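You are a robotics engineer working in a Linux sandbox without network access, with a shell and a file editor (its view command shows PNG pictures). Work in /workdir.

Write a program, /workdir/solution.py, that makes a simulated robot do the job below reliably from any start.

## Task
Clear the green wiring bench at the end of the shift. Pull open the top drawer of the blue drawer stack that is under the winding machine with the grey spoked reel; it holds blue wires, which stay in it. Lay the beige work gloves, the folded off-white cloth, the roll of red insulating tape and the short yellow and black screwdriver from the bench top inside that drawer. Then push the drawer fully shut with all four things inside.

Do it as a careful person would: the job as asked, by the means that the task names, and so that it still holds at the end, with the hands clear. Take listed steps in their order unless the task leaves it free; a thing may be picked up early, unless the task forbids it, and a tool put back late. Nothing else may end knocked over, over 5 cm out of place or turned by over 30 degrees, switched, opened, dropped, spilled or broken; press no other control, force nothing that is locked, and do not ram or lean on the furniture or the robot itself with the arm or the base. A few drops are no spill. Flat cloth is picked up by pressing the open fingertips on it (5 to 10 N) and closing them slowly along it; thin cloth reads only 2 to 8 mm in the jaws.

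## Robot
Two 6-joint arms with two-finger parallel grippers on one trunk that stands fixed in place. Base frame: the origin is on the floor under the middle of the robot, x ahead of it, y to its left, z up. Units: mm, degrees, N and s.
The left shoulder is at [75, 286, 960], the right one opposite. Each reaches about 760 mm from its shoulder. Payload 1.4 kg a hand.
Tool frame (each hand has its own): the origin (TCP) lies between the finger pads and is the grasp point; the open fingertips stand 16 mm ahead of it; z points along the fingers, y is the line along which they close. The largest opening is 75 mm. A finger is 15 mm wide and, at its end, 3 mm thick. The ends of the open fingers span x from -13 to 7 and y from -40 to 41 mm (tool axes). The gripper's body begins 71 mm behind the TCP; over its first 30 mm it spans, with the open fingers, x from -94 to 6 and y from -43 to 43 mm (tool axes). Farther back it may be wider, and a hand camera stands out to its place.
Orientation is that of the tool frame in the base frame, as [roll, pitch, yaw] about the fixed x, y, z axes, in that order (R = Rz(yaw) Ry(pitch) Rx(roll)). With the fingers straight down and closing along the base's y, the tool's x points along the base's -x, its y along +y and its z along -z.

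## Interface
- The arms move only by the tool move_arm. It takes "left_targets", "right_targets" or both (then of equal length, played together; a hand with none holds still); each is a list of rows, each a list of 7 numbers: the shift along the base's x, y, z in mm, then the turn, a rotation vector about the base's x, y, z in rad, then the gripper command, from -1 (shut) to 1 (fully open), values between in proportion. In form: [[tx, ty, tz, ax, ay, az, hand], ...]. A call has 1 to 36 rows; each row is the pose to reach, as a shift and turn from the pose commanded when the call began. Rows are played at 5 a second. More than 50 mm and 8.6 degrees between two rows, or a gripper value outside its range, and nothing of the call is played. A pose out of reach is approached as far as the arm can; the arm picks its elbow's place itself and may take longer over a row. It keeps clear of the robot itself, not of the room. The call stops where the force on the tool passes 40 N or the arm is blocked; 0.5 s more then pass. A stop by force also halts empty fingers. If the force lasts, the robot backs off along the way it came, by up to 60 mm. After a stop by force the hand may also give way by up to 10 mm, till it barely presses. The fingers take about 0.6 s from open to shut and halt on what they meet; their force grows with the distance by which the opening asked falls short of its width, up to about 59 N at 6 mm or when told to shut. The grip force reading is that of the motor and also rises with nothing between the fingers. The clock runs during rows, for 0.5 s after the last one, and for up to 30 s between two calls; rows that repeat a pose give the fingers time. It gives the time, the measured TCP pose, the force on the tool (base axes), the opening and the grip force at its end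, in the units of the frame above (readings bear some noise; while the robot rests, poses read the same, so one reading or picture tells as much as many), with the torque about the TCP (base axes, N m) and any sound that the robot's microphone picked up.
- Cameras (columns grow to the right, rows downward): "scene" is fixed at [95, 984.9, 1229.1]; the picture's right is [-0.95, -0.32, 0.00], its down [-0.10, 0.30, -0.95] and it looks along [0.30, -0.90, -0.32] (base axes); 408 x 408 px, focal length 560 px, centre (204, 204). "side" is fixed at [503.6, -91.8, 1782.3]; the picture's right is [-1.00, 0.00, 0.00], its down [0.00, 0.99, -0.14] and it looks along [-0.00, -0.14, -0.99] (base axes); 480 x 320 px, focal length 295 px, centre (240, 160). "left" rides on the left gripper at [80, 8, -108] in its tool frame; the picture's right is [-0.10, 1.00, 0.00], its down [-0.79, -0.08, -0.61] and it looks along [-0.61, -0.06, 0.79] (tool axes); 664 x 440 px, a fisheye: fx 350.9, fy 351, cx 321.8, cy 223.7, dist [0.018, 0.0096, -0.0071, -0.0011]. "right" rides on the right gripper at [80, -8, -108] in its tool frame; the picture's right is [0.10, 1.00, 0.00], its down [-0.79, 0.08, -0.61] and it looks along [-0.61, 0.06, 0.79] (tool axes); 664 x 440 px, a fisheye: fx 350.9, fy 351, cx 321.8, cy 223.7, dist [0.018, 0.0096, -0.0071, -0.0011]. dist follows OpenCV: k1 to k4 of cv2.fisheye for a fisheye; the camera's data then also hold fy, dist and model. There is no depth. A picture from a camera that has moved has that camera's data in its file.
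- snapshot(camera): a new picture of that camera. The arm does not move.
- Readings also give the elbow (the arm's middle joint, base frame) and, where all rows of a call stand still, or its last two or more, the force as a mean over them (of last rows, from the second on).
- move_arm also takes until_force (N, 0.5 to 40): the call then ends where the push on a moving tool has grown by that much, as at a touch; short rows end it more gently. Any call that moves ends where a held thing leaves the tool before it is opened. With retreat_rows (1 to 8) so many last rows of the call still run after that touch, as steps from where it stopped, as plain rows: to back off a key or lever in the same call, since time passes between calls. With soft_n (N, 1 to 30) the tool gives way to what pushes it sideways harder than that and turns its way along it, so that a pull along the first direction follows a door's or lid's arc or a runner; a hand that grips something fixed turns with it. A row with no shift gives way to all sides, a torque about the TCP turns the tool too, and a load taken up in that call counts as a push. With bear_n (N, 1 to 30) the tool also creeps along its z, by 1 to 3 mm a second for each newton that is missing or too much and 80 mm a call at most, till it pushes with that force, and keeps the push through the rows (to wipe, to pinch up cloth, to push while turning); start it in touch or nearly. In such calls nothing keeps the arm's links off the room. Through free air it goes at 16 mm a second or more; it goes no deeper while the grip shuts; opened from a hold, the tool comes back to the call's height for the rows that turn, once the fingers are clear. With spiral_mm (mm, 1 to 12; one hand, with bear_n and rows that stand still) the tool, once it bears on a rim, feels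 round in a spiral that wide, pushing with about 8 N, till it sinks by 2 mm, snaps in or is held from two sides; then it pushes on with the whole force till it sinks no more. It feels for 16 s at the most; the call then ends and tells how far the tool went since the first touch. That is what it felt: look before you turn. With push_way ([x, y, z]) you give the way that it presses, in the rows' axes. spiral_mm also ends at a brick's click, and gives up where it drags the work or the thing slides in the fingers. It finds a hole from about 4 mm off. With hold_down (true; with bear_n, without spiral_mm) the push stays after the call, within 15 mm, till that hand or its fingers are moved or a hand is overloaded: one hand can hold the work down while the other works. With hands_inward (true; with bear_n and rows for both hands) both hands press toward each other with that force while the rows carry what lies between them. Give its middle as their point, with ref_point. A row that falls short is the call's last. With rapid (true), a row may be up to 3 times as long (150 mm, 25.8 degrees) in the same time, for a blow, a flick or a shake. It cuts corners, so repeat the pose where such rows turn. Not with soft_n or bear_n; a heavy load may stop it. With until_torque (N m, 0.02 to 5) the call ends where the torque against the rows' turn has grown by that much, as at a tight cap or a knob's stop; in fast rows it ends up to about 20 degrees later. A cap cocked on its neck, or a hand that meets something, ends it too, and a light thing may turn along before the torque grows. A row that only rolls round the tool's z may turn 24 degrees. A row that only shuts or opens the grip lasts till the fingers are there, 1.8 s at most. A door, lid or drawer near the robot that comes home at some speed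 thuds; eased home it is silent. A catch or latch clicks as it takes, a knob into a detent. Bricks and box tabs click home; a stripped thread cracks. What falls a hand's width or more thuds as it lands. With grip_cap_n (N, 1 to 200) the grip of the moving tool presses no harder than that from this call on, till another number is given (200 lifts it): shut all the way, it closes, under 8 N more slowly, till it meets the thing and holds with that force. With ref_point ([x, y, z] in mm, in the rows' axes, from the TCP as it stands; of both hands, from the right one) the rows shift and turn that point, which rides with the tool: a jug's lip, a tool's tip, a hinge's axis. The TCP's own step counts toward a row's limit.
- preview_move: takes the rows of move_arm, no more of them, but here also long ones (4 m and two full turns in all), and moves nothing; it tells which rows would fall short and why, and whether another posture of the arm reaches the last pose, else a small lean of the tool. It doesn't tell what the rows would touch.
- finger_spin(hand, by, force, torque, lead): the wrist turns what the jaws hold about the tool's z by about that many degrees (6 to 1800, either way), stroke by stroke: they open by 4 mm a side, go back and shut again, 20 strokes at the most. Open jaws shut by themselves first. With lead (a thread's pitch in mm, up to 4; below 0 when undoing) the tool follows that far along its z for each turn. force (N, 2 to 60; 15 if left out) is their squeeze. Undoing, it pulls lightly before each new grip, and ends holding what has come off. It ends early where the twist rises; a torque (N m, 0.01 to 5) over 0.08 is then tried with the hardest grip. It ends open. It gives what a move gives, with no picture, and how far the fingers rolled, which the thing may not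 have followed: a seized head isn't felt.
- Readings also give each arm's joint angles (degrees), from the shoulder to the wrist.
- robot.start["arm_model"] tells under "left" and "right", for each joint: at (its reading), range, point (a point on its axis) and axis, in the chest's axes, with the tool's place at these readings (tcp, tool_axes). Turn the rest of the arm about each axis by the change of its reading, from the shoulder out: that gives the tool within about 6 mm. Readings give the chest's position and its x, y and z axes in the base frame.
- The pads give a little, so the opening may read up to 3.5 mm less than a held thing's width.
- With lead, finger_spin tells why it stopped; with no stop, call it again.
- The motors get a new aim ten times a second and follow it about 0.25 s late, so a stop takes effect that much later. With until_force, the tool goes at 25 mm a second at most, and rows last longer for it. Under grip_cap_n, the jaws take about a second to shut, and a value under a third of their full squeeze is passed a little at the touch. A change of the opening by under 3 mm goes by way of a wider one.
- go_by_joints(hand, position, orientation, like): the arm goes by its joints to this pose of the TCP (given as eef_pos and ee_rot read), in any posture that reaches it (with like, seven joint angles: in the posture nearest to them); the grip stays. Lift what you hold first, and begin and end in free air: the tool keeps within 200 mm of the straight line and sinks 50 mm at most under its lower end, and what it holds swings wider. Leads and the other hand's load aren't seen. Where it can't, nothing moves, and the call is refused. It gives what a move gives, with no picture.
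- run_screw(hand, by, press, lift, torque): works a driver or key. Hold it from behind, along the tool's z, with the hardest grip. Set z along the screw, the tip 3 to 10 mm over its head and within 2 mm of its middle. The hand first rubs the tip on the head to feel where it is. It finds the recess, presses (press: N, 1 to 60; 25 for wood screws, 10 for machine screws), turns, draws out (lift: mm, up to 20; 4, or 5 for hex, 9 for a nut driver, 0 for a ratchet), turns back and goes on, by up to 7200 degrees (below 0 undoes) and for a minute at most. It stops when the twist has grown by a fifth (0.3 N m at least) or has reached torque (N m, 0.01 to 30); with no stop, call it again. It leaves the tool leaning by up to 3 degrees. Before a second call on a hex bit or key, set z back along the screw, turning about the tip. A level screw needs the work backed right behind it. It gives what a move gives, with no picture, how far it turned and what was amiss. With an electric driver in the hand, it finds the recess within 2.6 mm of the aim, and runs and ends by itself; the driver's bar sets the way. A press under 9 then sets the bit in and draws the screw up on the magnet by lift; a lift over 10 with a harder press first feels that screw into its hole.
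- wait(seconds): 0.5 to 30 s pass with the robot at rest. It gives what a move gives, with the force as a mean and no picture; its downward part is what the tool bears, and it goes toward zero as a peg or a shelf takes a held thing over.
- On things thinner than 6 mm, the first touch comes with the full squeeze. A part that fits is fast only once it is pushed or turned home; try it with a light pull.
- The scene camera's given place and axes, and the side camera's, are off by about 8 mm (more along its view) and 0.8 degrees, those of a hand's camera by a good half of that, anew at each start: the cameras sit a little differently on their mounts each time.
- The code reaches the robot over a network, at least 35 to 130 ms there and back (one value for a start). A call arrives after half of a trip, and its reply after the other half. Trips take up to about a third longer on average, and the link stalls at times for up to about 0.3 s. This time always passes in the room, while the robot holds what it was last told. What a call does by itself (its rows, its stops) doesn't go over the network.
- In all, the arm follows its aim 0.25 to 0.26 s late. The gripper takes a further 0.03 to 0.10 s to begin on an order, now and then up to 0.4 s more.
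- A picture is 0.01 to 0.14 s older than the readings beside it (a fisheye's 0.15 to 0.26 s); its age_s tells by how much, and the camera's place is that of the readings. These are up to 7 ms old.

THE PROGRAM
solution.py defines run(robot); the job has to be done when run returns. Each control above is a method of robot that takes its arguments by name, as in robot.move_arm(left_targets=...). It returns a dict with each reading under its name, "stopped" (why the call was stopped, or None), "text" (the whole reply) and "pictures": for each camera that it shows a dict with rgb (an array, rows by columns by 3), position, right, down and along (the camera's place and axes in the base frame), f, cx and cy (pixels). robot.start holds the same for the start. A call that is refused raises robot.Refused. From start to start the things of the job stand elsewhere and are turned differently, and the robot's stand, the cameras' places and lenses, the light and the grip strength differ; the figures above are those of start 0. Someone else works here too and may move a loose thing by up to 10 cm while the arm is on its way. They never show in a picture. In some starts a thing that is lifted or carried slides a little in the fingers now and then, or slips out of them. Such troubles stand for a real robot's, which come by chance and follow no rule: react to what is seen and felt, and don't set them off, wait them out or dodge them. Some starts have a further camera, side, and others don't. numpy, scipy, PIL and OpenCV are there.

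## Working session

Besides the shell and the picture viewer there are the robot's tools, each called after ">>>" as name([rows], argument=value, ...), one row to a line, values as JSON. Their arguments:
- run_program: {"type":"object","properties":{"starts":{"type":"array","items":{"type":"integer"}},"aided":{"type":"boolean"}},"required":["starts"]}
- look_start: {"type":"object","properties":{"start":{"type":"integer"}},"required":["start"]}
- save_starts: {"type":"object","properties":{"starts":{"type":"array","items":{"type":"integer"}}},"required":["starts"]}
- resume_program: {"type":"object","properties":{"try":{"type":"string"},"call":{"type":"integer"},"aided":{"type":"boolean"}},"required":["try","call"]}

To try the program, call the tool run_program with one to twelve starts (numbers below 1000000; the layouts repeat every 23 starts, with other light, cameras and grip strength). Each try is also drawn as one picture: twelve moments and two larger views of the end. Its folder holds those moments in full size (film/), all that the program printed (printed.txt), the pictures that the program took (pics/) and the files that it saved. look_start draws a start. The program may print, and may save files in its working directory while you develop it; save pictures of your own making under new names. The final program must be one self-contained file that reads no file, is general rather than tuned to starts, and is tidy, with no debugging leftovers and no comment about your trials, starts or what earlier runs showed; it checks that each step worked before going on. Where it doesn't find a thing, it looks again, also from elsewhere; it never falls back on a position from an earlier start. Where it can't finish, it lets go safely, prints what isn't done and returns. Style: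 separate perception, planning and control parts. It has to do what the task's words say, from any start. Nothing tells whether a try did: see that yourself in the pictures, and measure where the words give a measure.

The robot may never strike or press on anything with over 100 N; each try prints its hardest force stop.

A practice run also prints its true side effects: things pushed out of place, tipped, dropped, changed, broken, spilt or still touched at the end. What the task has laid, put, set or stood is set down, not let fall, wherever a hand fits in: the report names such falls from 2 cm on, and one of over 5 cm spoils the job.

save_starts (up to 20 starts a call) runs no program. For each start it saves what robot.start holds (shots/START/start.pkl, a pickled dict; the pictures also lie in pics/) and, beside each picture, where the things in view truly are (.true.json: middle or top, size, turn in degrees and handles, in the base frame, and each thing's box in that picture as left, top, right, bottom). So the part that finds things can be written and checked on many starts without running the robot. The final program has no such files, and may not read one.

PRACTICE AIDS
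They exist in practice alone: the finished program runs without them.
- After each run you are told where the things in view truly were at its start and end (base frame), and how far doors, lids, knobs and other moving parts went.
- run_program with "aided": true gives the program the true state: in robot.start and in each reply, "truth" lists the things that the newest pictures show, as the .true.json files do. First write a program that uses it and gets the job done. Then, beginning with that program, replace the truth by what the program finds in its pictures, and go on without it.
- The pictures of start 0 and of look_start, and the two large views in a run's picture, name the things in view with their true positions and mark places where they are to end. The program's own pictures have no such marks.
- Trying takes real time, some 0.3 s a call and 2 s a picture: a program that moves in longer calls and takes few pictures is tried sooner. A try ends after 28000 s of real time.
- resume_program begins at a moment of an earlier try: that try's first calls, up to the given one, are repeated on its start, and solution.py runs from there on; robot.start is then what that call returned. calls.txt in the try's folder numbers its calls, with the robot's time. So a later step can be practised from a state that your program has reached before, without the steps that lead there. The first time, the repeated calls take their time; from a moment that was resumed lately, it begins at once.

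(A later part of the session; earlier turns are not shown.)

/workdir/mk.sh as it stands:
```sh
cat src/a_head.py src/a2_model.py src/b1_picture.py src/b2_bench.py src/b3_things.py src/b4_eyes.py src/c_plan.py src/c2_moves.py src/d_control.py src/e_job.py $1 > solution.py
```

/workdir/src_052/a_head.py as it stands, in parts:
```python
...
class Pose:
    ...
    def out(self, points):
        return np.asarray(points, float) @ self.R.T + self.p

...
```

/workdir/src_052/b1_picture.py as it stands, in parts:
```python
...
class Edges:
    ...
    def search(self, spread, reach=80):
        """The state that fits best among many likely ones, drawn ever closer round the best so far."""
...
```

>>> run_program(starts=[277,285,282], aided=true)

```text
start 277: the program ran to its end; ended at 378 s after 227 calls; force stops 0; side effects: none; picture: runs/055_start277/film.png
truly, at the start (base frame, mm): blue wire drawer middle [768.0, -216.0, 641.0], slid to 0.0 (shut 0.0, open 400.0); work gloves middle [486.0, -298.0, 813.0], turned 45.0 degrees; wiping cloth middle [530.0, -573.0, 803.0], its own corners [[530.0, -666.0, 801.0], [535.0, -662.0, 803.0], [531.0, -660.0, 804.0], [526.0, -660.0, 806.0]], 27% lying open; insulating tape middle [750.0, -129.0, 809.0], turned -122.0 degrees; stubby screwdriver middle [366.0, -508.0, 816.0], turned -68.0 degrees; terminal crimper power switch middle [316.0, -670.0, 1030.0], turned to 0.0 degrees (shut 0.0, open 90.0)
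truly, at the end (base frame, mm): blue wire drawer middle [767.0, -216.0, 641.0], slid to 0.1 (shut 0.0, open 400.0); work gloves middle [904.0, -265.0, 632.0], turned 39.0 degrees; wiping cloth middle [850.0, -215.0, 634.0], its own corners [[829.0, -159.0, 606.0], [829.0, -164.0, 607.0], [843.0, -154.0, 612.0], [833.0, -163.0, 609.0]], 19% lying open; insulating tape middle [719.0, -343.0, 614.0], turned -180.0 degrees; stubby screwdriver middle [778.0, -400.0, 621.0], turned -47.0 degrees; terminal crimper power switch middle [316.0, -670.0, 1030.0], turned to 0.0 degrees (shut 0.0, open 90.0); terminal crimper crimp button middle [270.0, -723.0, 1035.0], slid to -0.0 (shut 0.0, open 4.0); terminal crimper ram middle [345.0, -741.0, 925.0], slid to -0.0 (shut 0.0, open 22.0); motor wire middle [-24.0, -823.0, 807.0], turned -135.0 degrees; motor wire middle [-1.0, -844.0, 807.0], turned -132.0 degrees; motor wire middle [19.0, -864.0, 807.0], turned -137.0 degrees; wire tray middle [7.0, -856.0, 807.0], turned -135.0 degrees
truly, parts that move: blue wire drawer slides from 0 (shut) to 400 (open) mm: 0 at the start, 0 to 376.8 on the way, 0.1 at the end; terminal crimper power switch turns from 0 (shut) to 90 (open) degrees: 0 at the start, 0 to 0 on the way, 0 at the end; terminal crimper crimp button slides from 0 (shut) to 4 (open) mm: -0 at the start, -0 to -0 on the way, -0 at the end; terminal crimper ram slides from 0 (shut) to 22 (open) mm: -0 at the start, -0 to -0 on the way, -0 at the end; lead coiler zero button slides from 0 (shut) to 4 (open) mm: -0 at the start, -0 to -0 on the way, -0 at the end; gland drawer slides from 0 (shut) to 400 (open) mm: 0 at the start, 0 to 0 on the way, 0 at the end; solder drawer slides from 0 (shut) to 400 (open) mm: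 0 at the start, 0 to 0 on the way, 0 at the end; lead coiler crank turns from 0 (shut) to 360 (open) degrees: 0 at the start, 0 to 0 on the way, 0 at the end
! #219 363s l n2 d=[ 0. -3.  0.] p=[ -0.1  -9.4 696.8] F=[-3.1 13.7  7.2] o=11.4 g=30  heard:thud
The bench is cleared and the drawer is shut.
clock 377.9 calls 227

start 285: the program ran to its end; ended at 404 s after 225 calls; force stops 0; side effects: none; picture: runs/055_start285/film.png
truly, at the start (base frame, mm): blue wire drawer middle [803.0, -181.0, 641.0], slid to 0.0 (shut 0.0, open 400.0); work gloves middle [521.0, -263.0, 813.0], turned 45.0 degrees; wiping cloth middle [566.0, -538.0, 803.0], its own corners [[565.0, -631.0, 801.0], [570.0, -627.0, 803.0], [567.0, -625.0, 804.0], [562.0, -625.0, 806.0]], 27% lying open; insulating tape middle [751.0, -69.0, 809.0], turned 11.0 degrees; stubby screwdriver middle [349.0, -424.0, 816.0], turned -178.0 degrees; terminal crimper power switch middle [351.0, -634.0, 1030.0], turned to 0.0 degrees (shut 0.0, open 90.0)
truly, at the end (base frame, mm): blue wire drawer middle [803.0, -181.0, 641.0], slid to 0.2 (shut 0.0, open 400.0); work gloves middle [922.0, -233.0, 632.0], turned 52.0 degrees; wiping cloth middle [832.0, -211.0, 627.0], its own corners [[851.0, -126.0, 607.0], [847.0, -132.0, 607.0], [849.0, -144.0, 606.0], [832.0, -150.0, 607.0]], 22% lying open; insulating tape middle [767.0, -296.0, 614.0], turned -33.0 degrees; stubby screwdriver middle [798.0, -363.0, 621.0], turned 152.0 degrees; terminal crimper crimp button middle [305.0, -687.0, 1035.0], slid to -0.0 (shut 0.0, open 4.0); terminal crimper power switch middle [351.0, -634.0, 1030.0], turned to 0.0 degrees (shut 0.0, open 90.0); terminal crimper ram middle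 [380.0, -706.0, 925.0], slid to -0.0 (shut 0.0, open 22.0); motor wire middle [12.0, -788.0, 807.0], turned -135.0 degrees; motor wire middle [34.0, -808.0, 807.0], turned -132.0 degrees; wire tray middle [42.0, -820.0, 807.0], turned -135.0 degrees; motor wire middle [75.0, -853.0, 807.0], turned -138.0 degrees
truly, parts that move: blue wire drawer slides from 0 (shut) to 400 (open) mm: 0 at the start, 0 to 373.8 on the way, 0.2 at the end; terminal crimper power switch turns from 0 (shut) to 90 (open) degrees: 0 at the start, 0 to 0 on the way, 0 at the end; terminal crimper crimp button slides from 0 (shut) to 4 (open) mm: -0 at the start, -0 to -0 on the way, -0 at the end; terminal crimper ram slides from 0 (shut) to 22 (open) mm: -0 at the start, -0 to -0 on the way, -0 at the end; lead coiler zero button slides from 0 (shut) to 4 (open) mm: -0 at the start, -0 to -0 on the way, -0 at the end; gland drawer slides from 0 (shut) to 400 (open) mm: 0 at the start, 0 to 0 on the way, 0 at the end; bearing heater power switch turns from 0 (shut) to 90 (open) degrees: 0 at the start, 0 to 0 on the way, 0 at the end; solder drawer slides from 0 (shut) to 400 (open) mm: 0 at the start, 0 to 0 on the way, 0 at the end
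The bench is cleared and the drawer is shut.
clock 404.1 calls 225

start 282: the program ran to its end; ended at 417 s after 228 calls; force stops 0; side effects: none; picture: runs/055_start282/film.png
truly, at the start (base frame, mm): blue wire drawer middle [803.0, -181.0, 641.0], slid to 0.0 (shut 0.0, open 400.0); work gloves middle [521.0, -263.0, 813.0], turned 45.0 degrees; wiping cloth middle [566.0, -538.0, 803.0], its own corners [[565.0, -631.0, 801.0], [570.0, -627.0, 803.0], [567.0, -625.0, 804.0], [562.0, -625.0, 806.0]], 27% lying open; insulating tape middle [790.0, -52.0, 809.0], turned -33.0 degrees; stubby screwdriver middle [343.0, -442.0, 816.0], turned -135.0 degrees; terminal crimper power switch middle [351.0, -634.0, 1030.0], turned to 0.0 degrees (shut 0.0, open 90.0); terminal crimper crimp button middle [305.0, -687.0, 1035.0], slid to -0.0 (shut 0.0, open 4.0)
truly, at the end (base frame, mm): blue wire drawer middle [803.0, -181.0, 641.0], slid to 0.2 (shut 0.0, open 400.0); work gloves middle [921.0, -233.0, 632.0], turned 54.0 degrees; wiping cloth middle [824.0, -211.0, 624.0], its own corners [[830.0, -177.0, 606.0], [830.0, -186.0, 606.0], [828.0, -197.0, 606.0], [823.0, -219.0, 606.0]], 12% lying open; insulating tape middle [762.0, -290.0, 614.0], turned -76.0 degrees; stubby screwdriver middle [791.0, -357.0, 621.0], turned 152.0 degrees; terminal crimper crimp button middle [305.0, -687.0, 1035.0], slid to -0.0 (shut 0.0, open 4.0); terminal crimper power switch middle [351.0, -634.0, 1030.0], turned to 0.0 degrees (shut 0.0, open 90.0); terminal crimper ram middle [380.0, -706.0, 925.0], slid to -0.0 (shut 0.0, open 22.0); motor wire middle [12.0, -788.0, 807.0], turned -135.0 degrees; motor wire middle [34.0, -808.0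, 807.0], turned -132.0 degrees; wire tray middle [42.0, -820.0, 807.0], turned -135.0 degrees; motor wire middle [75.0, -853.0, 807.0], turned -138.0 degrees
truly, parts that move: blue wire drawer slides from 0 (shut) to 400 (open) mm: 0 at the start, 0 to 372.2 on the way, 0.2 at the end; terminal crimper power switch turns from 0 (shut) to 90 (open) degrees: 0 at the start, 0 to 0 on the way, 0 at the end; terminal crimper crimp button slides from 0 (shut) to 4 (open) mm: -0 at the start, -0 to -0 on the way, -0 at the end; terminal crimper ram slides from 0 (shut) to 22 (open) mm: -0 at the start, -0 to -0 on the way, -0 at the end; lead coiler zero button slides from 0 (shut) to 4 (open) mm: -0 at the start, -0 to -0 on the way, -0 at the end; gland drawer slides from 0 (shut) to 400 (open) mm: 0 at the start, 0 to 0 on the way, 0 at the end; bearing heater power switch turns from 0 (shut) to 90 (open) degrees: 0 at the start, 0 to 0 on the way, 0 at the end; solder drawer slides from 0 (shut) to 400 (open) mm: 0 at the start, 0 to 0 on the way, 0 at the end
The bench is cleared and the drawer is shut.
clock 416.6 calls 228
```

```bash
cd /workdir && diff -r src_052 src; python - <<'E'
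import re,numpy as np
for r in ('055_start277','055_start285','055_start282'):
    L=open(f'runs/{r}/log.txt').read().splitlines(); out=[]; ph=''
    for l in L:
        if l.startswith(('==','--')): ph=l.split('#')[0].strip()
        m=re.search(r'#(\d+) .*F=\[([^\]]*)\]',l)
        if m: out.append((round(float(np.linalg.norm([float(x) for x in m[2].split()]))),int(m[1]),ph))
    print(r,sorted(out)[::-1][:7])
E
for s in 277 285; do python - <<E
a=[l.split() for l in open('runs/052_start$s/calls.txt')]
print($s,' '.join(f"{x[0]}{'S' if x[3]=='snapshot' else ':%.1f'%(float(x[1])-float(y[1]))}" for y,x in zip(a,a[1:]) if int(x[0])>len(a)-30 or x[3]=='snapshot'))
E
done
```

```text
diff -r src_052/e_job.py src/e_job.py
223c223,224
<         hand.along([on.backed(58)], 15)
---
>         steps = np.array([3, 8, 16, 28, 42, 58])    # the fingers widen on the way, lest they rub and drag it
>         hand.play([on.backed(step) for step in steps], list(np.minimum(38 + 1.3 * steps, handle_opening(on))))
055_start277 [(29, 221, '-- shut_drawer'), (23, 220, '-- shut_drawer'), (16, 219, '-- shut_drawer'), (13, 214, '-- shut_drawer'), (13, 213, '-- shut_drawer'), (13, 211, '-- shut_drawer'), (13, 43, '== gloves')]
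055_start285 [(24, 220, '-- shut_drawer'), (22, 219, '-- shut_drawer'), (22, 46, '== gloves'), (19, 169, '== screwdriver'), (15, 101, '-- drag tape'), (14, 218, '-- shut_drawer'), (14, 216, '-- shut_drawer')]
055_start282 [(28, 222, '-- shut_drawer'), (19, 223, '-- shut_drawer'), (18, 96, '-- drag tape'), (18, 46, '== gloves'), (16, 220, '-- shut_drawer'), (16, 214, '-- shut_drawer'), (16, 207, '-- shut_drawer')]
277 4S 7S 20S 23S 26S 28S 31S 34S 65S 68S 72S 86S 94S 97S 101S 118S 120S 123S 138S 160S 163S 166S 179S 199S 201:3.8 202:1.1 203S 204:2.8 205:0.7 206S 207:1.8 208:0.8 209:1.1 210:2.8 211:5.8 212:0.9 213:1.0 214:1.0 215:0.9 216:1.0 217:1.0 218:0.9 219:1.0 220:0.9 221:1.0 222:0.9 223:1.0 224:0.9 225:1.3 226:0.7 227:1.8 228:1.4 229S 230:7.6
285 4S 7S 19S 22S 25S 27S 30S 33S 64S 67S 71S 84S 92S 95S 99S 114S 116S 120S 135S 154S 157S 161S 173S 190S 194S 197S 199:0.8 200:0.8 201:1.3 202:0.8 203:3.6 204:5.9 205:1.0 206:1.0 207:1.1 208:1.0 209:1.0 210:1.1 211:1.0 212:1.0 213:1.1 214:1.0 215:1.1 216:1.0 217:1.0 218:1.0 219:1.6 220:1.0 221:1.5 222:1.3 223:0.8 224:1.9 225:0.8 226:1.4 227S 228:13.3
```

```bash
cd /workdir && sh mk.sh && awk 'length>120' solution.py | wc -l && grep -c "truth\|pickle\|Spy" solution.py; python -c "import ast;ast.parse(open('solution.py').read())" && rm -rf src_056 && cp -r src src_056 && cp solution.py final_056.py.txt && ls runs | sed 's/.*start//' | sort -n | uniq | awk '$1>=276' | tr '\n' ' '
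```

```text
0
0
276 277 278 279 280 281 282 283 284 285 291 294 301 
```

>>> run_program(starts=[286,287,288,289,290,292,293,295,296,297,298,314])

```text
start 286: the program ran to its end; ended at 413 s after 220 calls; force stops 0; side effects: none; picture: runs/056_start286/film.png
truly, at the start (base frame, mm): blue wire drawer middle [732.0, -181.0, 641.0], slid to 0.0 (shut 0.0, open 400.0); work gloves middle [450.0, -263.0, 813.0], turned 45.0 degrees; wiping cloth middle [495.0, -538.0, 803.0], its own corners [[494.0, -631.0, 801.0], [499.0, -627.0, 803.0], [496.0, -625.0, 804.0], [491.0, -625.0, 806.0]], 27% lying open; insulating tape middle [667.0, -180.0, 809.0], turned -129.0 degrees; stubby screwdriver middle [295.0, -413.0, 816.0], turned 88.0 degrees; terminal crimper power switch middle [281.0, -634.0, 1030.0], turned to 0.0 degrees (shut 0.0, open 90.0); terminal crimper crimp button middle [235.0, -687.0, 1035.0], slid to -0.0 (shut 0.0, open 4.0); terminal crimper ram middle [310.0, -706.0, 925.0], slid to -0.0 (shut 0.0, open 22.0); lead coiler zero button middle [723.0, -242.0, 870.0], slid to -0.0 (shut 0.0, open 4.0)
truly, at the end (base frame, mm): blue wire drawer middle [732.0, -181.0, 641.0], slid to 0.0 (shut 0.0, open 400.0); work gloves middle [859.0, -239.0, 633.0], turned 35.0 degrees; wiping cloth middle [817.0, -176.0, 633.0], its own corners [[792.0, -84.0, 609.0], [799.0, -100.0, 606.0], [813.0, -123.0, 606.0], [805.0, -150.0, 606.0]], 23% lying open; insulating tape middle [677.0, -288.0, 614.0], turned -158.0 degrees; stubby screwdriver middle [699.0, -344.0, 621.0], turned 43.0 degrees; terminal crimper power switch middle [281.0, -634.0, 1030.0], turned to 0.0 degrees (shut 0.0, open 90.0); terminal crimper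 crimp button middle [235.0, -687.0, 1035.0], slid to -0.0 (shut 0.0, open 4.0); terminal crimper ram middle [310.0, -706.0, 925.0], slid to -0.0 (shut 0.0, open 22.0); motor wire middle [-59.0, -788.0, 807.0], turned -135.0 degrees; motor wire middle [-37.0, -808.0, 807.0], turned -132.0 degrees; motor wire middle [-16.0, -828.0, 807.0], turned -137.0 degrees; wire tray middle [-28.0, -820.0, 807.0], turned -135.0 degrees; motor wire middle [5.0, -853.0, 807.0], turned -138.0 degrees
truly, parts that move: blue wire drawer slides from 0 (shut) to 400 (open) mm: 0 at the start, 0 to 370.5 on the way, 0 at the end; terminal crimper power switch turns from 0 (shut) to 90 (open) degrees: 0 at the start, 0 to 0 on the way, 0 at the end; terminal crimper crimp button slides from 0 (shut) to 4 (open) mm: -0 at the start, -0 to -0 on the way, -0 at the end; terminal crimper ram slides from 0 (shut) to 22 (open) mm: -0 at the start, -0 to -0 on the way, -0 at the end; lead coiler zero button slides from 0 (shut) to 4 (open) mm: -0 at the start, -0 to -0 on the way, -0 at the end; gland drawer slides from 0 (shut) to 400 (open) mm: 0 at the start, 0 to 0 on the way, 0 at the end; bearing heater power switch turns from 0 (shut) to 90 (open) degrees: 0 at the start, 0 to 0 on the way, 0 at the end; bearing heater start button slides from 0 (shut) to 4 (open) mm: -0 at the start, -0 to -0 on the way, -0 at the end
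The bench is cleared and the drawer is shut.

start 287: the program ran to its end; ended at 400 s after 231 calls; force stops 0; side effects: none; picture: runs/056_start287/film.png
truly, at the start (base frame, mm): blue wire drawer middle [803.0, -181.0, 641.0], slid to 0.0 (shut 0.0, open 400.0); work gloves middle [521.0, -263.0, 813.0], turned 45.0 degrees; wiping cloth middle [566.0, -538.0, 803.0], its own corners [[565.0, -631.0, 801.0], [570.0, -627.0, 803.0], [567.0, -625.0, 804.0], [562.0, -625.0, 806.0]], 27% lying open; insulating tape middle [737.0, -51.0, 809.0], turned -92.0 degrees; stubby screwdriver middle [458.0, -471.0, 816.0], turned -48.0 degrees; terminal crimper power switch middle [351.0, -634.0, 1030.0], turned to 0.0 degrees (shut 0.0, open 90.0)
truly, at the end (base frame, mm): blue wire drawer middle [803.0, -181.0, 641.0], slid to 0.1 (shut 0.0, open 400.0); work gloves middle [938.0, -237.0, 632.0], turned 38.0 degrees; wiping cloth middle [855.0, -214.0, 632.0], its own corners [[854.0, -226.0, 633.0], [894.0, -226.0, 660.0], [900.0, -258.0, 663.0], [896.0, -263.0, 660.0]], 19% lying open; insulating tape middle [756.0, -311.0, 614.0], turned -143.0 degrees; stubby screwdriver middle [823.0, -378.0, 621.0], turned -48.0 degrees; terminal crimper crimp button middle [305.0, -687.0, 1035.0], slid to -0.0 (shut 0.0, open 4.0); terminal crimper power switch middle [351.0, -634.0, 1030.0], turned to 0.0 degrees (shut 0.0, open 90.0); terminal crimper ram middle [380.0, -706.0, 925.0], slid to -0.0 (shut 0.0, open 22.0); motor wire middle [12.0, -788.0, 807.0], turned -135.0 degrees; motor wire middle [34.0, -808.0, 807.0], turned -132.0 degrees; motor wire middle [54.0, -828.0, 807.0], turned -137.0 degrees; wire tray middle [42.0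, -820.0, 807.0], turned -135.0 degrees; motor wire middle [75.0, -853.0, 807.0], turned -138.0 degrees
truly, parts that move: blue wire drawer slides from 0 (shut) to 400 (open) mm: 0 at the start, 0 to 374.6 on the way, 0.1 at the end; terminal crimper power switch turns from 0 (shut) to 90 (open) degrees: 0 at the start, 0 to 0 on the way, 0 at the end; terminal crimper crimp button slides from 0 (shut) to 4 (open) mm: -0 at the start, -0 to -0 on the way, -0 at the end; terminal crimper ram slides from 0 (shut) to 22 (open) mm: -0 at the start, -0 to -0 on the way, -0 at the end; lead coiler zero button slides from 0 (shut) to 4 (open) mm: -0 at the start, -0 to -0 on the way, -0 at the end; gland drawer slides from 0 (shut) to 400 (open) mm: 0 at the start, 0 to 0 on the way, 0 at the end; bearing heater power switch turns from 0 (shut) to 90 (open) degrees: 0 at the start, 0 to 0 on the way, 0 at the end; lead coiler crank turns from 0 (shut) to 360 (open) degrees: 0 at the start, 0 to 0 on the way, 0 at the end
The bench is cleared and the drawer is shut.

start 288: the program ran to its end; ended at 430 s after 246 calls; force stops 0; side effects: none; picture: runs/056_start288/film.png
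truly, at the start (base frame, mm): blue wire drawer middle [803.0, -110.0, 641.0], slid to 0.0 (shut 0.0, open 400.0); work gloves middle [521.0, -192.0, 813.0], turned 45.0 degrees; wiping cloth middle [566.0, -467.0, 803.0], its own corners [[565.0, -560.0, 801.0], [570.0, -556.0, 803.0], [567.0, -554.0, 804.0], [562.0, -554.0, 806.0]], 27% lying open; insulating tape middle [716.0, -43.0, 809.0], turned -60.0 degrees; stubby screwdriver middle [337.0, -386.0, 816.0], turned 168.0 degrees; terminal crimper power switch middle [351.0, -564.0, 1030.0], turned to 0.0 degrees (shut 0.0, open 90.0); terminal crimper ram middle [380.0, -635.0, 925.0], slid to -0.0 (shut 0.0, open 22.0)
truly, at the end (base frame, mm): blue wire drawer middle [803.0, -110.0, 641.0], slid to 0.1 (shut 0.0, open 400.0); work gloves middle [940.0, -156.0, 632.0], turned 38.0 degrees; wiping cloth middle [822.0, -169.0, 630.0], its own corners [[831.0, -79.0, 610.0], [835.0, -95.0, 606.0], [823.0, -91.0, 606.0], [809.0, -101.0, 607.0]], 22% lying open; insulating tape middle [723.0, -247.0, 614.0], turned -25.0 degrees; stubby screwdriver middle [802.0, -294.0, 621.0], turned 149.0 degrees; terminal crimper power switch middle [351.0, -564.0, 1030.0], turned to 0.0 degrees (shut 0.0, open 90.0); motor wire middle [12.0, -717.0, 807.0], turned -135.0 degrees; motor wire middle [34.0, -738.0, 807.0], turned -132.0 degrees; terminal crimper ram middle [380.0, -635.0, 925.0], slid to -0.0 (shut 0.0, open 22.0); motor wire middle [54.0, -758.0, 807.0], turned -137.0 degrees; wire tray middle [42.0, -750.0, 807.0], turned -135.0 degrees; motor wire middle [75.0, -782.0, 807.0], turned -138.0 degrees; fume extractor power switch middle [189.0, -910.0, 858.0], turned to 0.0 degrees (shut 0.0, open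 90.0)
truly, parts that move: blue wire drawer slides from 0 (shut) to 400 (open) mm: 0 at the start, 0 to 376.6 on the way, 0.1 at the end; terminal crimper power switch turns from 0 (shut) to 90 (open) degrees: 0 at the start, 0 to 0 on the way, 0 at the end; terminal crimper ram slides from 0 (shut) to 22 (open) mm: -0 at the start, -0 to -0 on the way, -0 at the end; fume extractor power switch turns from 0 (shut) to 90 (open) degrees: 0 at the start, 0 to 0 on the way, 0 at the end; lead coiler zero button slides from 0 (shut) to 4 (open) mm: -0 at the start, -0 to -0 on the way, -0 at the end; gland drawer slides from 0 (shut) to 400 (open) mm: 0 at the start, 0 to 0 on the way, 0 at the end; solder drawer slides from 0 (shut) to 400 (open) mm: 0 at the start, 0 to 0 on the way, 0 at the end; terminal crimper crimp button slides from 0 (shut) to 4 (open) mm: -0 at the start, -0 to -0 on the way, -0 at the end
The bench is cleared and the drawer is shut.

start 289: the program ran to its end; ended at 417 s after 230 calls; force stops 0; side effects: none; picture: runs/056_start289/film.png
truly, at the start (base frame, mm): blue wire drawer middle [732.0, -181.0, 641.0], slid to 0.0 (shut 0.0, open 400.0); work gloves middle [450.0, -263.0, 813.0], turned 45.0 degrees; wiping cloth middle [495.0, -538.0, 803.0], its own corners [[494.0, -631.0, 801.0], [499.0, -627.0, 803.0], [496.0, -625.0, 804.0], [491.0, -625.0, 806.0]], 27% lying open; insulating tape middle [648.0, -111.0, 809.0], turned 105.0 degrees; stubby screwdriver middle [353.0, -480.0, 816.0], turned 98.0 degrees; lead coiler zero button middle [723.0, -242.0, 870.0], slid to -0.0 (shut 0.0, open 4.0); terminal crimper power switch middle [281.0, -634.0, 1030.0], turned to 0.0 degrees (shut 0.0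, open 90.0)
truly, at the end (base frame, mm): blue wire drawer middle [732.0, -181.0, 641.0], slid to 0.0 (shut 0.0, open 400.0); work gloves middle [862.0, -220.0, 633.0], turned 41.0 degrees; wiping cloth middle [802.0, -166.0, 632.0], its own corners [[763.0, -117.0, 608.0], [780.0, -138.0, 607.0], [797.0, -135.0, 607.0], [788.0, -140.0, 608.0]], 23% lying open; insulating tape middle [675.0, -314.0, 614.0], turned 50.0 degrees; stubby screwdriver middle [711.0, -344.0, 629.0], turned 132.0 degrees; terminal crimper power switch middle [281.0, -634.0, 1030.0], turned to 0.0 degrees (shut 0.0, open 90.0); terminal crimper crimp button middle [235.0, -687.0, 1035.0], slid to -0.0 (shut 0.0, open 4.0); terminal crimper ram middle [310.0, -706.0, 925.0], slid to -0.0 (shut 0.0, open 22.0); motor wire middle [-59.0, -788.0, 807.0], turned -135.0 degrees; motor wire middle [-37.0, -808.0, 807.0], turned -132.0 degrees; motor wire middle [-16.0, -828.0, 807.0], turned -137.0 degrees; wire tray middle [-28.0, -820.0, 807.0], turned -135.0 degrees; motor wire middle [5.0, -853.0, 807.0], turned -138.0 degrees
truly, parts that move: blue wire drawer slides from 0 (shut) to 400 (open) mm: 0 at the start, 0 to 374.5 on the way, 0 at the end; lead coiler zero button slides from 0 (shut) to 4 (open) mm: -0 at the start, -0 to -0 on the way, -0 at the end; terminal crimper power switch turns from 0 (shut) to 90 (open) degrees: 0 at the start, 0 to 0 on the way, 0 at the end; terminal crimper crimp button slides from 0 (shut) to 4 (open) mm: -0 at the start, -0 to -0 on the way, -0 at the end; terminal crimper ram slides from 0 (shut) to 22 (open) mm: -0 at the start, -0 to -0 on the way, -0 at the end; gland drawer slides from 0 (shut) to 400 (open) mm: 0 at the start, 0 to 0 on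 the way, 0 at the end; bearing heater power switch turns from 0 (shut) to 90 (open) degrees: 0 at the start, 0 to 0 on the way, 0 at the end; lead coiler crank turns from 0 (shut) to 360 (open) degrees: 0 at the start, 0 to 0 on the way, 0 at the end
the screwdriver has moved
The bench is cleared and the drawer is shut.

start 290: the program ran to its end; ended at 426 s after 240 calls; force stops 0; side effects: none; picture: runs/056_start290/film.png
truly, at the start (base frame, mm): blue wire drawer middle [732.0, -181.0, 641.0], slid to 0.0 (shut 0.0, open 400.0); work gloves middle [450.0, -263.0, 813.0], turned 45.0 degrees; wiping cloth middle [495.0, -538.0, 803.0], its own corners [[494.0, -631.0, 801.0], [499.0, -627.0, 803.0], [496.0, -625.0, 804.0], [491.0, -625.0, 806.0]], 27% lying open; insulating tape middle [679.0, -103.0, 809.0], turned -18.0 degrees; stubby screwdriver middle [267.0, -464.0, 816.0], turned 94.0 degrees; terminal crimper power switch middle [281.0, -634.0, 1030.0], turned to 0.0 degrees (shut 0.0, open 90.0); lead coiler zero button middle [723.0, -242.0, 870.0], slid to -0.0 (shut 0.0, open 4.0)
truly, at the end (base frame, mm): blue wire drawer middle [732.0, -181.0, 641.0], slid to -0.0 (shut 0.0, open 400.0); work gloves middle [856.0, -227.0, 632.0], turned 47.0 degrees; wiping cloth middle [818.0, -176.0, 635.0], its own corners [[789.0, -135.0, 606.0], [796.0, -145.0, 606.0], [784.0, -142.0, 606.0], [780.0, -145.0, 606.0]], 20% lying open; insulating tape middle [677.0, -309.0, 614.0], turned -78.0 degrees; stubby screwdriver middle [712.0, -342.0, 628.0], turned 134.0 degrees; terminal crimper power switch middle [281.0, -634.0, 1030.0], turned to 0.0 degrees (shut 0.0, open 90.0); terminal crimper ram middle [310.0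, -706.0, 925.0], slid to -0.0 (shut 0.0, open 22.0); motor wire middle [-59.0, -788.0, 807.0], turned -135.0 degrees; motor wire middle [-37.0, -808.0, 807.0], turned -132.0 degrees; motor wire middle [-16.0, -828.0, 807.0], turned -137.0 degrees; wire tray middle [-28.0, -820.0, 807.0], turned -135.0 degrees; motor wire middle [5.0, -853.0, 807.0], turned -138.0 degrees
truly, parts that move: blue wire drawer slides from 0 (shut) to 400 (open) mm: 0 at the start, 0 to 374 on the way, -0 at the end; terminal crimper power switch turns from 0 (shut) to 90 (open) degrees: 0 at the start, 0 to 0 on the way, 0 at the end; lead coiler zero button slides from 0 (shut) to 4 (open) mm: -0 at the start, -0 to -0 on the way, -0 at the end; terminal crimper ram slides from 0 (shut) to 22 (open) mm: -0 at the start, -0 to -0 on the way, -0 at the end; gland drawer slides from 0 (shut) to 400 (open) mm: 0 at the start, 0 to 0 on the way, 0 at the end; bearing heater power switch turns from 0 (shut) to 90 (open) degrees: 0 at the start, 0 to 0 on the way, 0 at the end; bearing heater start button slides from 0 (shut) to 4 (open) mm: -0 at the start, -0 to -0 on the way, -0 at the end; solder drawer slides from 0 (shut) to 400 (open) mm: 0 at the start, 0 to 0 on the way, 0 at the end
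the drawer is not fully shut
The bench is cleared and the drawer is shut.

start 292: the program ran to its end; ended at 412 s after 217 calls; force stops 0; side effects: none; picture: runs/056_start292/film.png
truly, at the start (base frame, mm): blue wire drawer middle [732.0, -181.0, 641.0], slid to 0.0 (shut 0.0, open 400.0); work gloves middle [450.0, -263.0, 813.0], turned 45.0 degrees; wiping cloth middle [495.0, -538.0, 803.0], its own corners [[494.0, -631.0, 801.0], [499.0, -627.0, 803.0], [496.0, -625.0, 804.0], [491.0, -625.0, 806.0]], 27% lying open; insulating tape middle [655.0, -151.0, 809.0], turned 76.0 degrees; stubby screwdriver middle [283.0, -423.0, 816.0], turned -170.0 degrees; terminal crimper power switch middle [281.0, -634.0, 1030.0], turned to 0.0 degrees (shut 0.0, open 90.0); terminal crimper ram middle [310.0, -706.0, 925.0], slid to -0.0 (shut 0.0, open 22.0)
truly, at the end (base frame, mm): blue wire drawer middle [732.0, -181.0, 641.0], slid to -0.0 (shut 0.0, open 400.0); work gloves middle [861.0, -228.0, 632.0], turned 37.0 degrees; wiping cloth middle [809.0, -180.0, 631.0], its own corners [[809.0, -95.0, 606.0], [804.0, -114.0, 606.0], [817.0, -109.0, 606.0], [810.0, -117.0, 607.0]], 23% lying open; insulating tape middle [686.0, -303.0, 614.0], turned 77.0 degrees; stubby screwdriver middle [740.0, -378.0, 621.0], turned -43.0 degrees; terminal crimper power switch middle [281.0, -634.0, 1030.0], turned to 0.0 degrees (shut 0.0, open 90.0); terminal crimper ram middle [310.0, -706.0, 925.0], slid to -0.0 (shut 0.0, open 22.0); motor wire middle [-59.0, -788.0, 807.0], turned -135.0 degrees; motor wire middle [-37.0, -808.0, 807.0], turned -132.0 degrees; motor wire middle [-16.0, -828.0, 807.0], turned -137.0 degrees; wire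 tray middle [-28.0, -820.0, 807.0], turned -135.0 degrees; motor wire middle [5.0, -853.0, 807.0], turned -138.0 degrees
truly, parts that move: blue wire drawer slides from 0 (shut) to 400 (open) mm: 0 at the start, 0 to 369.9 on the way, -0 at the end; terminal crimper power switch turns from 0 (shut) to 90 (open) degrees: 0 at the start, 0 to 0 on the way, 0 at the end; terminal crimper ram slides from 0 (shut) to 22 (open) mm: -0 at the start, -0 to -0 on the way, -0 at the end; lead coiler zero button slides from 0 (shut) to 4 (open) mm: -0 at the start, -0 to -0 on the way, -0 at the end; gland drawer slides from 0 (shut) to 400 (open) mm: 0 at the start, 0 to 0 on the way, 0 at the end; bearing heater power switch turns from 0 (shut) to 90 (open) degrees: 0 at the start, 0 to 0 on the way, 0 at the end; bearing heater start button slides from 0 (shut) to 4 (open) mm: -0 at the start, -0 to -0 on the way, -0 at the end; solder drawer slides from 0 (shut) to 400 (open) mm: 0 at the start, 0 to 0 on the way, 0 at the end
the tape is not where it was
The bench is cleared and the drawer is shut.

start 293: the program ran to its end; ended at 402 s after 225 calls; force stops 0; side effects: none; picture: runs/056_start293/film.png
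truly, at the start (base frame, mm): blue wire drawer middle [732.0, -181.0, 641.0], slid to 0.0 (shut 0.0, open 400.0); work gloves middle [450.0, -263.0, 813.0], turned 45.0 degrees; wiping cloth middle [495.0, -538.0, 803.0], its own corners [[494.0, -631.0, 801.0], [499.0, -627.0, 803.0], [496.0, -625.0, 804.0], [491.0, -625.0, 806.0]], 27% lying open; insulating tape middle [686.0, -157.0, 809.0], turned 14.0 degrees; stubby screwdriver middle [264.0, -431.0, 816.0], turned 124.0 degrees; terminal crimper power switch middle [281.0, -634.0, 1030.0], turned to 0.0 degrees (shut 0.0, open 90.0); lead coiler zero button middle [723.0, -242.0, 870.0], slid to -0.0 (shut 0.0, open 4.0)
truly, at the end (base frame, mm): blue wire drawer middle [732.0, -181.0, 641.0], slid to -0.0 (shut 0.0, open 400.0); work gloves middle [864.0, -225.0, 633.0], turned 42.0 degrees; wiping cloth middle [822.0, -162.0, 637.0], its own corners [[794.0, -106.0, 606.0], [894.0, -159.0, 644.0], [789.0, -222.0, 632.0], [814.0, -132.0, 606.0]], 18% lying open; insulating tape middle [681.0, -320.0, 614.0], turned -35.0 degrees; stubby screwdriver middle [745.0, -382.0, 621.0], turned -58.0 degrees; terminal crimper power switch middle [281.0, -634.0, 1030.0], turned to 0.0 degrees (shut 0.0, open 90.0); terminal crimper crimp button middle [235.0, -687.0, 1035.0], slid to -0.0 (shut 0.0, open 4.0); terminal crimper ram middle [310.0, -706.0, 925.0], slid to -0.0 (shut 0.0, open 22.0); motor wire middle [-59.0, -788.0, 807.0], turned -135.0 degrees; motor wire middle [-37.0, -808.0, 807.0], turned -132.0 degrees; motor wire middle [-16.0, -828.0, 807.0], turned -137.0 degrees; wire tray middle [-28.0, -820.0, 807.0], turned -135.0 degrees; motor wire middle [5.0, -853.0, 807.0], turned -138.0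 degrees
truly, parts that move: blue wire drawer slides from 0 (shut) to 400 (open) mm: 0 at the start, 0 to 375.7 on the way, -0 at the end; terminal crimper power switch turns from 0 (shut) to 90 (open) degrees: 0 at the start, 0 to 0 on the way, 0 at the end; lead coiler zero button slides from 0 (shut) to 4 (open) mm: -0 at the start, -0 to -0 on the way, -0 at the end; terminal crimper crimp button slides from 0 (shut) to 4 (open) mm: -0 at the start, -0 to -0 on the way, -0 at the end; terminal crimper ram slides from 0 (shut) to 22 (open) mm: -0 at the start, -0 to -0 on the way, -0 at the end; gland drawer slides from 0 (shut) to 400 (open) mm: 0 at the start, 0 to 0 on the way, 0 at the end; bearing heater power switch turns from 0 (shut) to 90 (open) degrees: 0 at the start, 0 to 0 on the way, 0 at the end; lead coiler crank turns from 0 (shut) to 360 (open) degrees: 0 at the start, 0 to 0 on the way, 0 at the end
The bench is cleared and the drawer is shut.

start 295: the program ran to its end; ended at 388 s after 221 calls; force stops 0; side effects: none; picture: runs/056_start295/film.png
truly, at the start (base frame, mm): blue wire drawer middle [768.0, -145.0, 641.0], slid to 0.0 (shut 0.0, open 400.0); work gloves middle [486.0, -228.0, 813.0], turned 45.0 degrees; wiping cloth middle [530.0, -503.0, 803.0], its own corners [[530.0, -595.0, 801.0], [535.0, -592.0, 803.0], [531.0, -589.0, 804.0], [526.0, -590.0, 806.0]], 27% lying open; insulating tape middle [697.0, 12.0, 809.0], turned -28.0 degrees; stubby screwdriver middle [311.0, -424.0, 816.0], turned 71.0 degrees; terminal crimper power switch middle [316.0, -599.0, 1030.0], turned to 0.0 degrees (shut 0.0, open 90.0)
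truly, at the end (base frame, mm): blue wire drawer middle [768.0, -145.0, 641.0], slid to -0.0 (shut 0.0, open 400.0); work gloves middle [904.0, -193.0, 632.0], turned 39.0 degrees; wiping cloth middle [818.0, -159.0, 631.0], its own corners [[816.0, -67.0, 606.0], [827.0, -103.0, 606.0], [813.0, -90.0, 606.0], [804.0, -98.0, 606.0]], 21% lying open; insulating tape middle [720.0, -270.0, 614.0], turned -80.0 degrees; stubby screwdriver middle [748.0, -316.0, 621.0], turned 60.0 degrees; terminal crimper crimp button middle [270.0, -652.0, 1035.0], slid to -0.0 (shut 0.0, open 4.0); terminal crimper power switch middle [316.0, -599.0, 1030.0], turned to 0.0 degrees (shut 0.0, open 90.0); terminal crimper ram middle [345.0, -670.0, 925.0], slid to -0.0 (shut 0.0, open 22.0); motor wire middle [-24.0, -752.0, 807.0], turned -135.0 degrees; motor wire middle [-1.0, -773.0, 807.0], turned -132.0 degrees; motor wire middle [19.0, -793.0, 807.0], turned -137.0 degrees; wire tray middle [7.0, -785.0, 807.0], turned -135.0 degrees; motor wire middle [40.0, -817.0, 807.0], turned -138.0 degrees
truly, parts that move: blue wire drawer slides from 0 (shut) to 400 (open) mm: 0 at the start, 0 to 376 on the way, -0 at the end; terminal crimper power switch turns from 0 (shut) to 90 (open) degrees: 0 at the start, 0 to 0 on the way, 0 at the end; terminal crimper crimp button slides from 0 (shut) to 4 (open) mm: -0 at the start, -0 to -0 on the way, -0 at the end; terminal crimper ram slides from 0 (shut) to 22 (open) mm: -0 at the start, -0 to -0 on the way, -0 at the end; lead coiler zero button slides from 0 (shut) to 4 (open) mm: -0 at the start, -0 to -0 on the way, -0 at the end; gland drawer slides from 0 (shut) to 400 (open) mm: 0 at the start, 0 to 0 on the way, 0 at the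 end; bearing heater power switch turns from 0 (shut) to 90 (open) degrees: 0 at the start, 0 to 0 on the way, 0 at the end; lead coiler crank turns from 0 (shut) to 360 (open) degrees: 0 at the start, 0 to 0 on the way, 0 at the end
The bench is cleared and the drawer is shut.

start 296: the program ran to its end; ended at 415 s after 227 calls; force stops 1, the hardest at 43 N; side effects: none; picture: runs/056_start296/film.png
truly, at the start (base frame, mm): blue wire drawer middle [732.0, -322.0, 641.0], slid to 0.0 (shut 0.0, open 400.0); work gloves middle [450.0, -404.0, 813.0], turned 45.0 degrees; wiping cloth middle [495.0, -679.0, 803.0], its own corners [[494.0, -772.0, 801.0], [500.0, -768.0, 803.0], [496.0, -766.0, 804.0], [491.0, -766.0, 806.0]], 27% lying open; insulating tape middle [730.0, -245.0, 809.0], turned -21.0 degrees; stubby screwdriver middle [260.0, -604.0, 816.0], turned -140.0 degrees; terminal crimper power switch middle [281.0, -776.0, 1030.0], turned to 0.0 degrees (shut 0.0, open 90.0); terminal crimper crimp button middle [235.0, -829.0, 1035.0], slid to -0.0 (shut 0.0, open 4.0); terminal crimper ram middle [310.0, -847.0, 925.0], slid to -0.0 (shut 0.0, open 22.0); lead coiler zero button middle [723.0, -383.0, 870.0], slid to -0.0 (shut 0.0, open 4.0)
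truly, at the end (base frame, mm): blue wire drawer middle [732.0, -322.0, 641.0], slid to -0.0 (shut 0.0, open 400.0); work gloves middle [892.0, -380.0, 632.0], turned 41.0 degrees; wiping cloth middle [856.0, -334.0, 639.0], its own corners [[868.0, -393.0, 656.0], [907.0, -338.0, 647.0], [915.0, -347.0, 652.0], [932.0, -336.0, 659.0]], 22% lying open; insulating tape middle [699.0, -443.0, 614.0], turned -67.0 degrees; stubby screwdriver middle [731.0, -525.0, 621.0], turned -73.0 degrees; terminal crimper power switch middle [281.0, -776.0, 1030.0], turned to 0.0 degrees (shut 0.0, open 90.0); terminal crimper crimp button middle [235.0, -829.0, 1035.0], slid to -0.0 (shut 0.0, open 4.0); terminal crimper ram middle [310.0, -847.0, 925.0], slid to -0.0 (shut 0.0, open 22.0)
truly, parts that move: blue wire drawer slides from 0 (shut) to 400 (open) mm: 0 at the start, 0 to 377.8 on the way, -0 at the end; terminal crimper power switch turns from 0 (shut) to 90 (open) degrees: 0 at the start, 0 to 0 on the way, 0 at the end; terminal crimper crimp button slides from 0 (shut) to 4 (open) mm: -0 at the start, -0 to -0 on the way, -0 at the end; terminal crimper ram slides from 0 (shut) to 22 (open) mm: -0 at the start, -0 to -0 on the way, -0 at the end; lead coiler zero button slides from 0 (shut) to 4 (open) mm: -0 at the start, -0 to -0 on the way, -0 at the end; gland drawer slides from 0 (shut) to 400 (open) mm: 0 at the start, 0 to 0 on the way, 0 at the end; bearing heater power switch turns from 0 (shut) to 90 (open) degrees: 0 at the start, 0 to 0 on the way, 0 at the end; solder drawer slides from 0 (shut) to 400 (open) mm: 0 at the start, 0 to 0 on the way, 0 at the end
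The bench is cleared and the drawer is shut.

start 297: the program ran to its end; ended at 396 s after 225 calls; force stops 0; side effects: none; picture: runs/056_start297/film.png
truly, at the start (base frame, mm): blue wire drawer middle [732.0, -181.0, 641.0], slid to 0.0 (shut 0.0, open 400.0); work gloves middle [450.0, -263.0, 813.0], turned 45.0 degrees; wiping cloth middle [495.0, -538.0, 803.0], its own corners [[494.0, -631.0, 801.0], [499.0, -627.0, 803.0], [496.0, -625.0, 804.0], [491.0, -625.0, 806.0]], 27% lying open; insulating tape middle [704.0, -119.0, 809.0], turned -39.0 degrees; stubby screwdriver middle [303.0, -424.0, 816.0], turned -102.0 degrees; terminal crimper power switch middle [281.0, -634.0, 1030.0], turned to 0.0 degrees (shut 0.0, open 90.0); terminal crimper crimp button middle [235.0, -687.0, 1035.0], slid to -0.0 (shut 0.0, open 4.0); terminal crimper ram middle [310.0, -706.0, 925.0], slid to -0.0 (shut 0.0, open 22.0); lead coiler zero button middle [723.0, -242.0, 870.0], slid to -0.0 (shut 0.0, open 4.0)
truly, at the end (base frame, mm): blue wire drawer middle [732.0, -181.0, 641.0], slid to -0.0 (shut 0.0, open 400.0); work gloves middle [866.0, -233.0, 632.0], turned 38.0 degrees; wiping cloth middle [819.0, -174.0, 632.0], its own corners [[800.0, -110.0, 606.0], [801.0, -114.0, 606.0], [791.0, -111.0, 606.0], [781.0, -131.0, 606.0]], 22% lying open; insulating tape middle [681.0, -315.0, 614.0], turned -97.0 degrees; stubby screwdriver middle [737.0, -375.0, 621.0], turned -57.0 degrees; terminal crimper power switch middle [281.0, -634.0, 1030.0], turned to 0.0 degrees (shut 0.0, open 90.0); terminal crimper crimp button middle [235.0, -687.0, 1035.0], slid to -0.0 (shut 0.0, open 4.0); terminal crimper ram middle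 [310.0, -706.0, 925.0], slid to -0.0 (shut 0.0, open 22.0); motor wire middle [-59.0, -788.0, 807.0], turned -135.0 degrees; motor wire middle [-37.0, -808.0, 807.0], turned -132.0 degrees; motor wire middle [-16.0, -828.0, 807.0], turned -137.0 degrees; wire tray middle [-28.0, -820.0, 807.0], turned -135.0 degrees; motor wire middle [5.0, -853.0, 807.0], turned -138.0 degrees
truly, parts that move: blue wire drawer slides from 0 (shut) to 400 (open) mm: 0 at the start, 0 to 376.9 on the way, -0 at the end; terminal crimper power switch turns from 0 (shut) to 90 (open) degrees: 0 at the start, 0 to 0 on the way, 0 at the end; terminal crimper crimp button slides from 0 (shut) to 4 (open) mm: -0 at the start, -0 to -0 on the way, -0 at the end; terminal crimper ram slides from 0 (shut) to 22 (open) mm: -0 at the start, -0 to -0 on the way, -0 at the end; lead coiler zero button slides from 0 (shut) to 4 (open) mm: -0 at the start, -0 to -0 on the way, -0 at the end; gland drawer slides from 0 (shut) to 400 (open) mm: 0 at the start, 0 to 0 on the way, 0 at the end; bearing heater power switch turns from 0 (shut) to 90 (open) degrees: 0 at the start, 0 to 0 on the way, 0 at the end; bearing heater start button slides from 0 (shut) to 4 (open) mm: -0 at the start, -0 to -0 on the way, -0 at the end
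The bench is cleared and the drawer is shut.

start 298: the program ran to its end; ended at 412 s after 234 calls; force stops 0; side effects: none; picture: runs/056_start298/film.png
truly, at the start (base frame, mm): blue wire drawer middle [732.0, -181.0, 641.0], slid to 0.0 (shut 0.0, open 400.0); work gloves middle [450.0, -263.0, 813.0], turned 45.0 degrees; wiping cloth middle [495.0, -538.0, 803.0], its own corners [[494.0, -631.0, 801.0], [499.0, -627.0, 803.0], [496.0, -625.0, 804.0], [491.0, -625.0, 806.0]], 27% lying open; insulating tape middle [614.0, -108.0, 809.0], turned -109.0 degrees; stubby screwdriver middle [271.0, -453.0, 816.0], turned -80.0 degrees; terminal crimper power switch middle [281.0, -634.0, 1030.0], turned to 0.0 degrees (shut 0.0, open 90.0)
truly, at the end (base frame, mm): blue wire drawer middle [732.0, -181.0, 641.0], slid to -0.0 (shut 0.0, open 400.0); work gloves middle [870.0, -238.0, 633.0], turned 37.0 degrees; wiping cloth middle [823.0, -166.0, 625.0], its own corners [[806.0, -70.0, 607.0], [804.0, -74.0, 606.0], [809.0, -122.0, 606.0], [791.0, -115.0, 606.0]], 24% lying open; insulating tape middle [683.0, -312.0, 614.0], turned -168.0 degrees; stubby screwdriver middle [751.0, -375.0, 621.0], turned -42.0 degrees; terminal crimper power switch middle [281.0, -634.0, 1030.0], turned to 0.0 degrees (shut 0.0, open 90.0); terminal crimper ram middle [310.0, -706.0, 925.0], slid to -0.0 (shut 0.0, open 22.0); motor wire middle [-59.0, -788.0, 807.0], turned -135.0 degrees; motor wire middle [-37.0, -808.0, 807.0], turned -132.0 degrees; motor wire middle [-16.0, -828.0, 807.0], turned -137.0 degrees; wire tray middle [-28.0, -820.0, 807.0], turned -135.0 degrees; motor wire middle [5.0, -853.0, 807.0], turned -138.0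 degrees
truly, parts that move: blue wire drawer slides from 0 (shut) to 400 (open) mm: 0 at the start, 0 to 376.4 on the way, -0 at the end; terminal crimper power switch turns from 0 (shut) to 90 (open) degrees: 0 at the start, 0 to 0 on the way, 0 at the end; terminal crimper ram slides from 0 (shut) to 22 (open) mm: -0 at the start, -0 to -0 on the way, -0 at the end; gland drawer slides from 0 (shut) to 400 (open) mm: 0 at the start, 0 to 0 on the way, 0 at the end; bearing heater power switch turns from 0 (shut) to 90 (open) degrees: 0 at the start, 0 to 0 on the way, 0 at the end; bearing heater start button slides from 0 (shut) to 4 (open) mm: -0 at the start, -0 to -0 on the way, -0 at the end; solder drawer slides from 0 (shut) to 400 (open) mm: 0 at the start, 0 to 0 on the way, 0 at the end; lead coiler zero button slides from 0 (shut) to 4 (open) mm: -0 at the start, -0 to -0 on the way, -0 at the end
the tape has moved
The bench is cleared and the drawer is shut.

start 314: the program ran to its end; ended at 483 s after 267 calls; force stops 0; side effects: none; picture: runs/056_start314/film.png
truly, at the start (base frame, mm): blue wire drawer middle [746.0, 190.0, 641.0], slid to 0.0 (shut 0.0, open 400.0); work gloves middle [604.0, -67.0, 813.0], turned 90.0 degrees; wiping cloth middle [830.0, -230.0, 803.0], its own corners [[896.0, -296.0, 801.0], [897.0, -290.0, 803.0], [893.0, -291.0, 804.0], [889.0, -295.0, 806.0]], 27% lying open; insulating tape middle [642.0, 267.0, 809.0], turned -34.0 degrees; stubby screwdriver middle [655.0, -292.0, 816.0], turned -128.0 degrees
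truly, at the end (base frame, mm): blue wire drawer middle [746.0, 190.0, 641.0], slid to -0.0 (shut 0.0, open 400.0); work gloves middle [873.0, 244.0, 632.0], turned 83.0 degrees; wiping cloth middle [819.0, 195.0, 649.0], its own corners [[824.0, 184.0, 652.0], [804.0, 232.0, 627.0], [891.0, 169.0, 659.0], [856.0, 177.0, 668.0]], 19% lying open; insulating tape middle [815.0, 54.0, 614.0], turned -92.0 degrees; stubby screwdriver middle [854.0, 57.0, 629.0], turned -160.0 degrees
truly, parts that move: blue wire drawer slides from 0 (shut) to 400 (open) mm: 0 at the start, 0 to 366.1 on the way, -0 at the end; lead coiler zero button slides from 0 (shut) to 4 (open) mm: -0 at the start, -0 to -0 on the way, -0 at the end; gland drawer slides from 0 (shut) to 400 (open) mm: 0 at the start, 0 to 0 on the way, 0 at the end; bearing heater power switch turns from 0 (shut) to 90 (open) degrees: 0 at the start, 0 to 0 on the way, 0 at the end; solder drawer slides from 0 (shut) to 400 (open) mm: 0 at the start, 0 to 0 on the way, 0 at the end; bearing heater start button slides from 0 (shut) to 4 (open) mm: -0 at the start, -0 to -0 on the way, -0 at the end; lead coiler crank turns from 0 (shut) to 360 (open) degrees: 0 at the start, 0 to 0 on the way, 0 at the end; terminal crimper power switch turns from 0 (shut) to 90 (open) degrees: 0 at the start, 0 to 0 on the way, 0 at the end
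the cloth is out of reach
The bench is cleared and the drawer is shut.
```

```bash
cd /workdir && cmp solution.py runs/056_start296/solution.py && cmp solution.py final_056.py.txt && echo same; grep -n "^import\|^from\|print(" solution.py; grep -n -i "#.*\(start [0-9]\|trial\|earlier run\|debug\|todo\)" solution.py; cat runs/056_start296/printed.txt
```

```text
same
10:import contextlib
11:import itertools
12:from dataclasses import dataclass, replace
14:import cv2
15:import numpy as np
16:from scipy import linalg, ndimage
17:from scipy.spatial.transform import Rotation
1711:                print(failure)
1714:                print(setback)
1888:                print(setback)
2011:    print("Not done: " + "; ".join(missing) if missing else "The bench is cleared and the drawer is shut.")
The bench is cleared and the drawer is shut.
```

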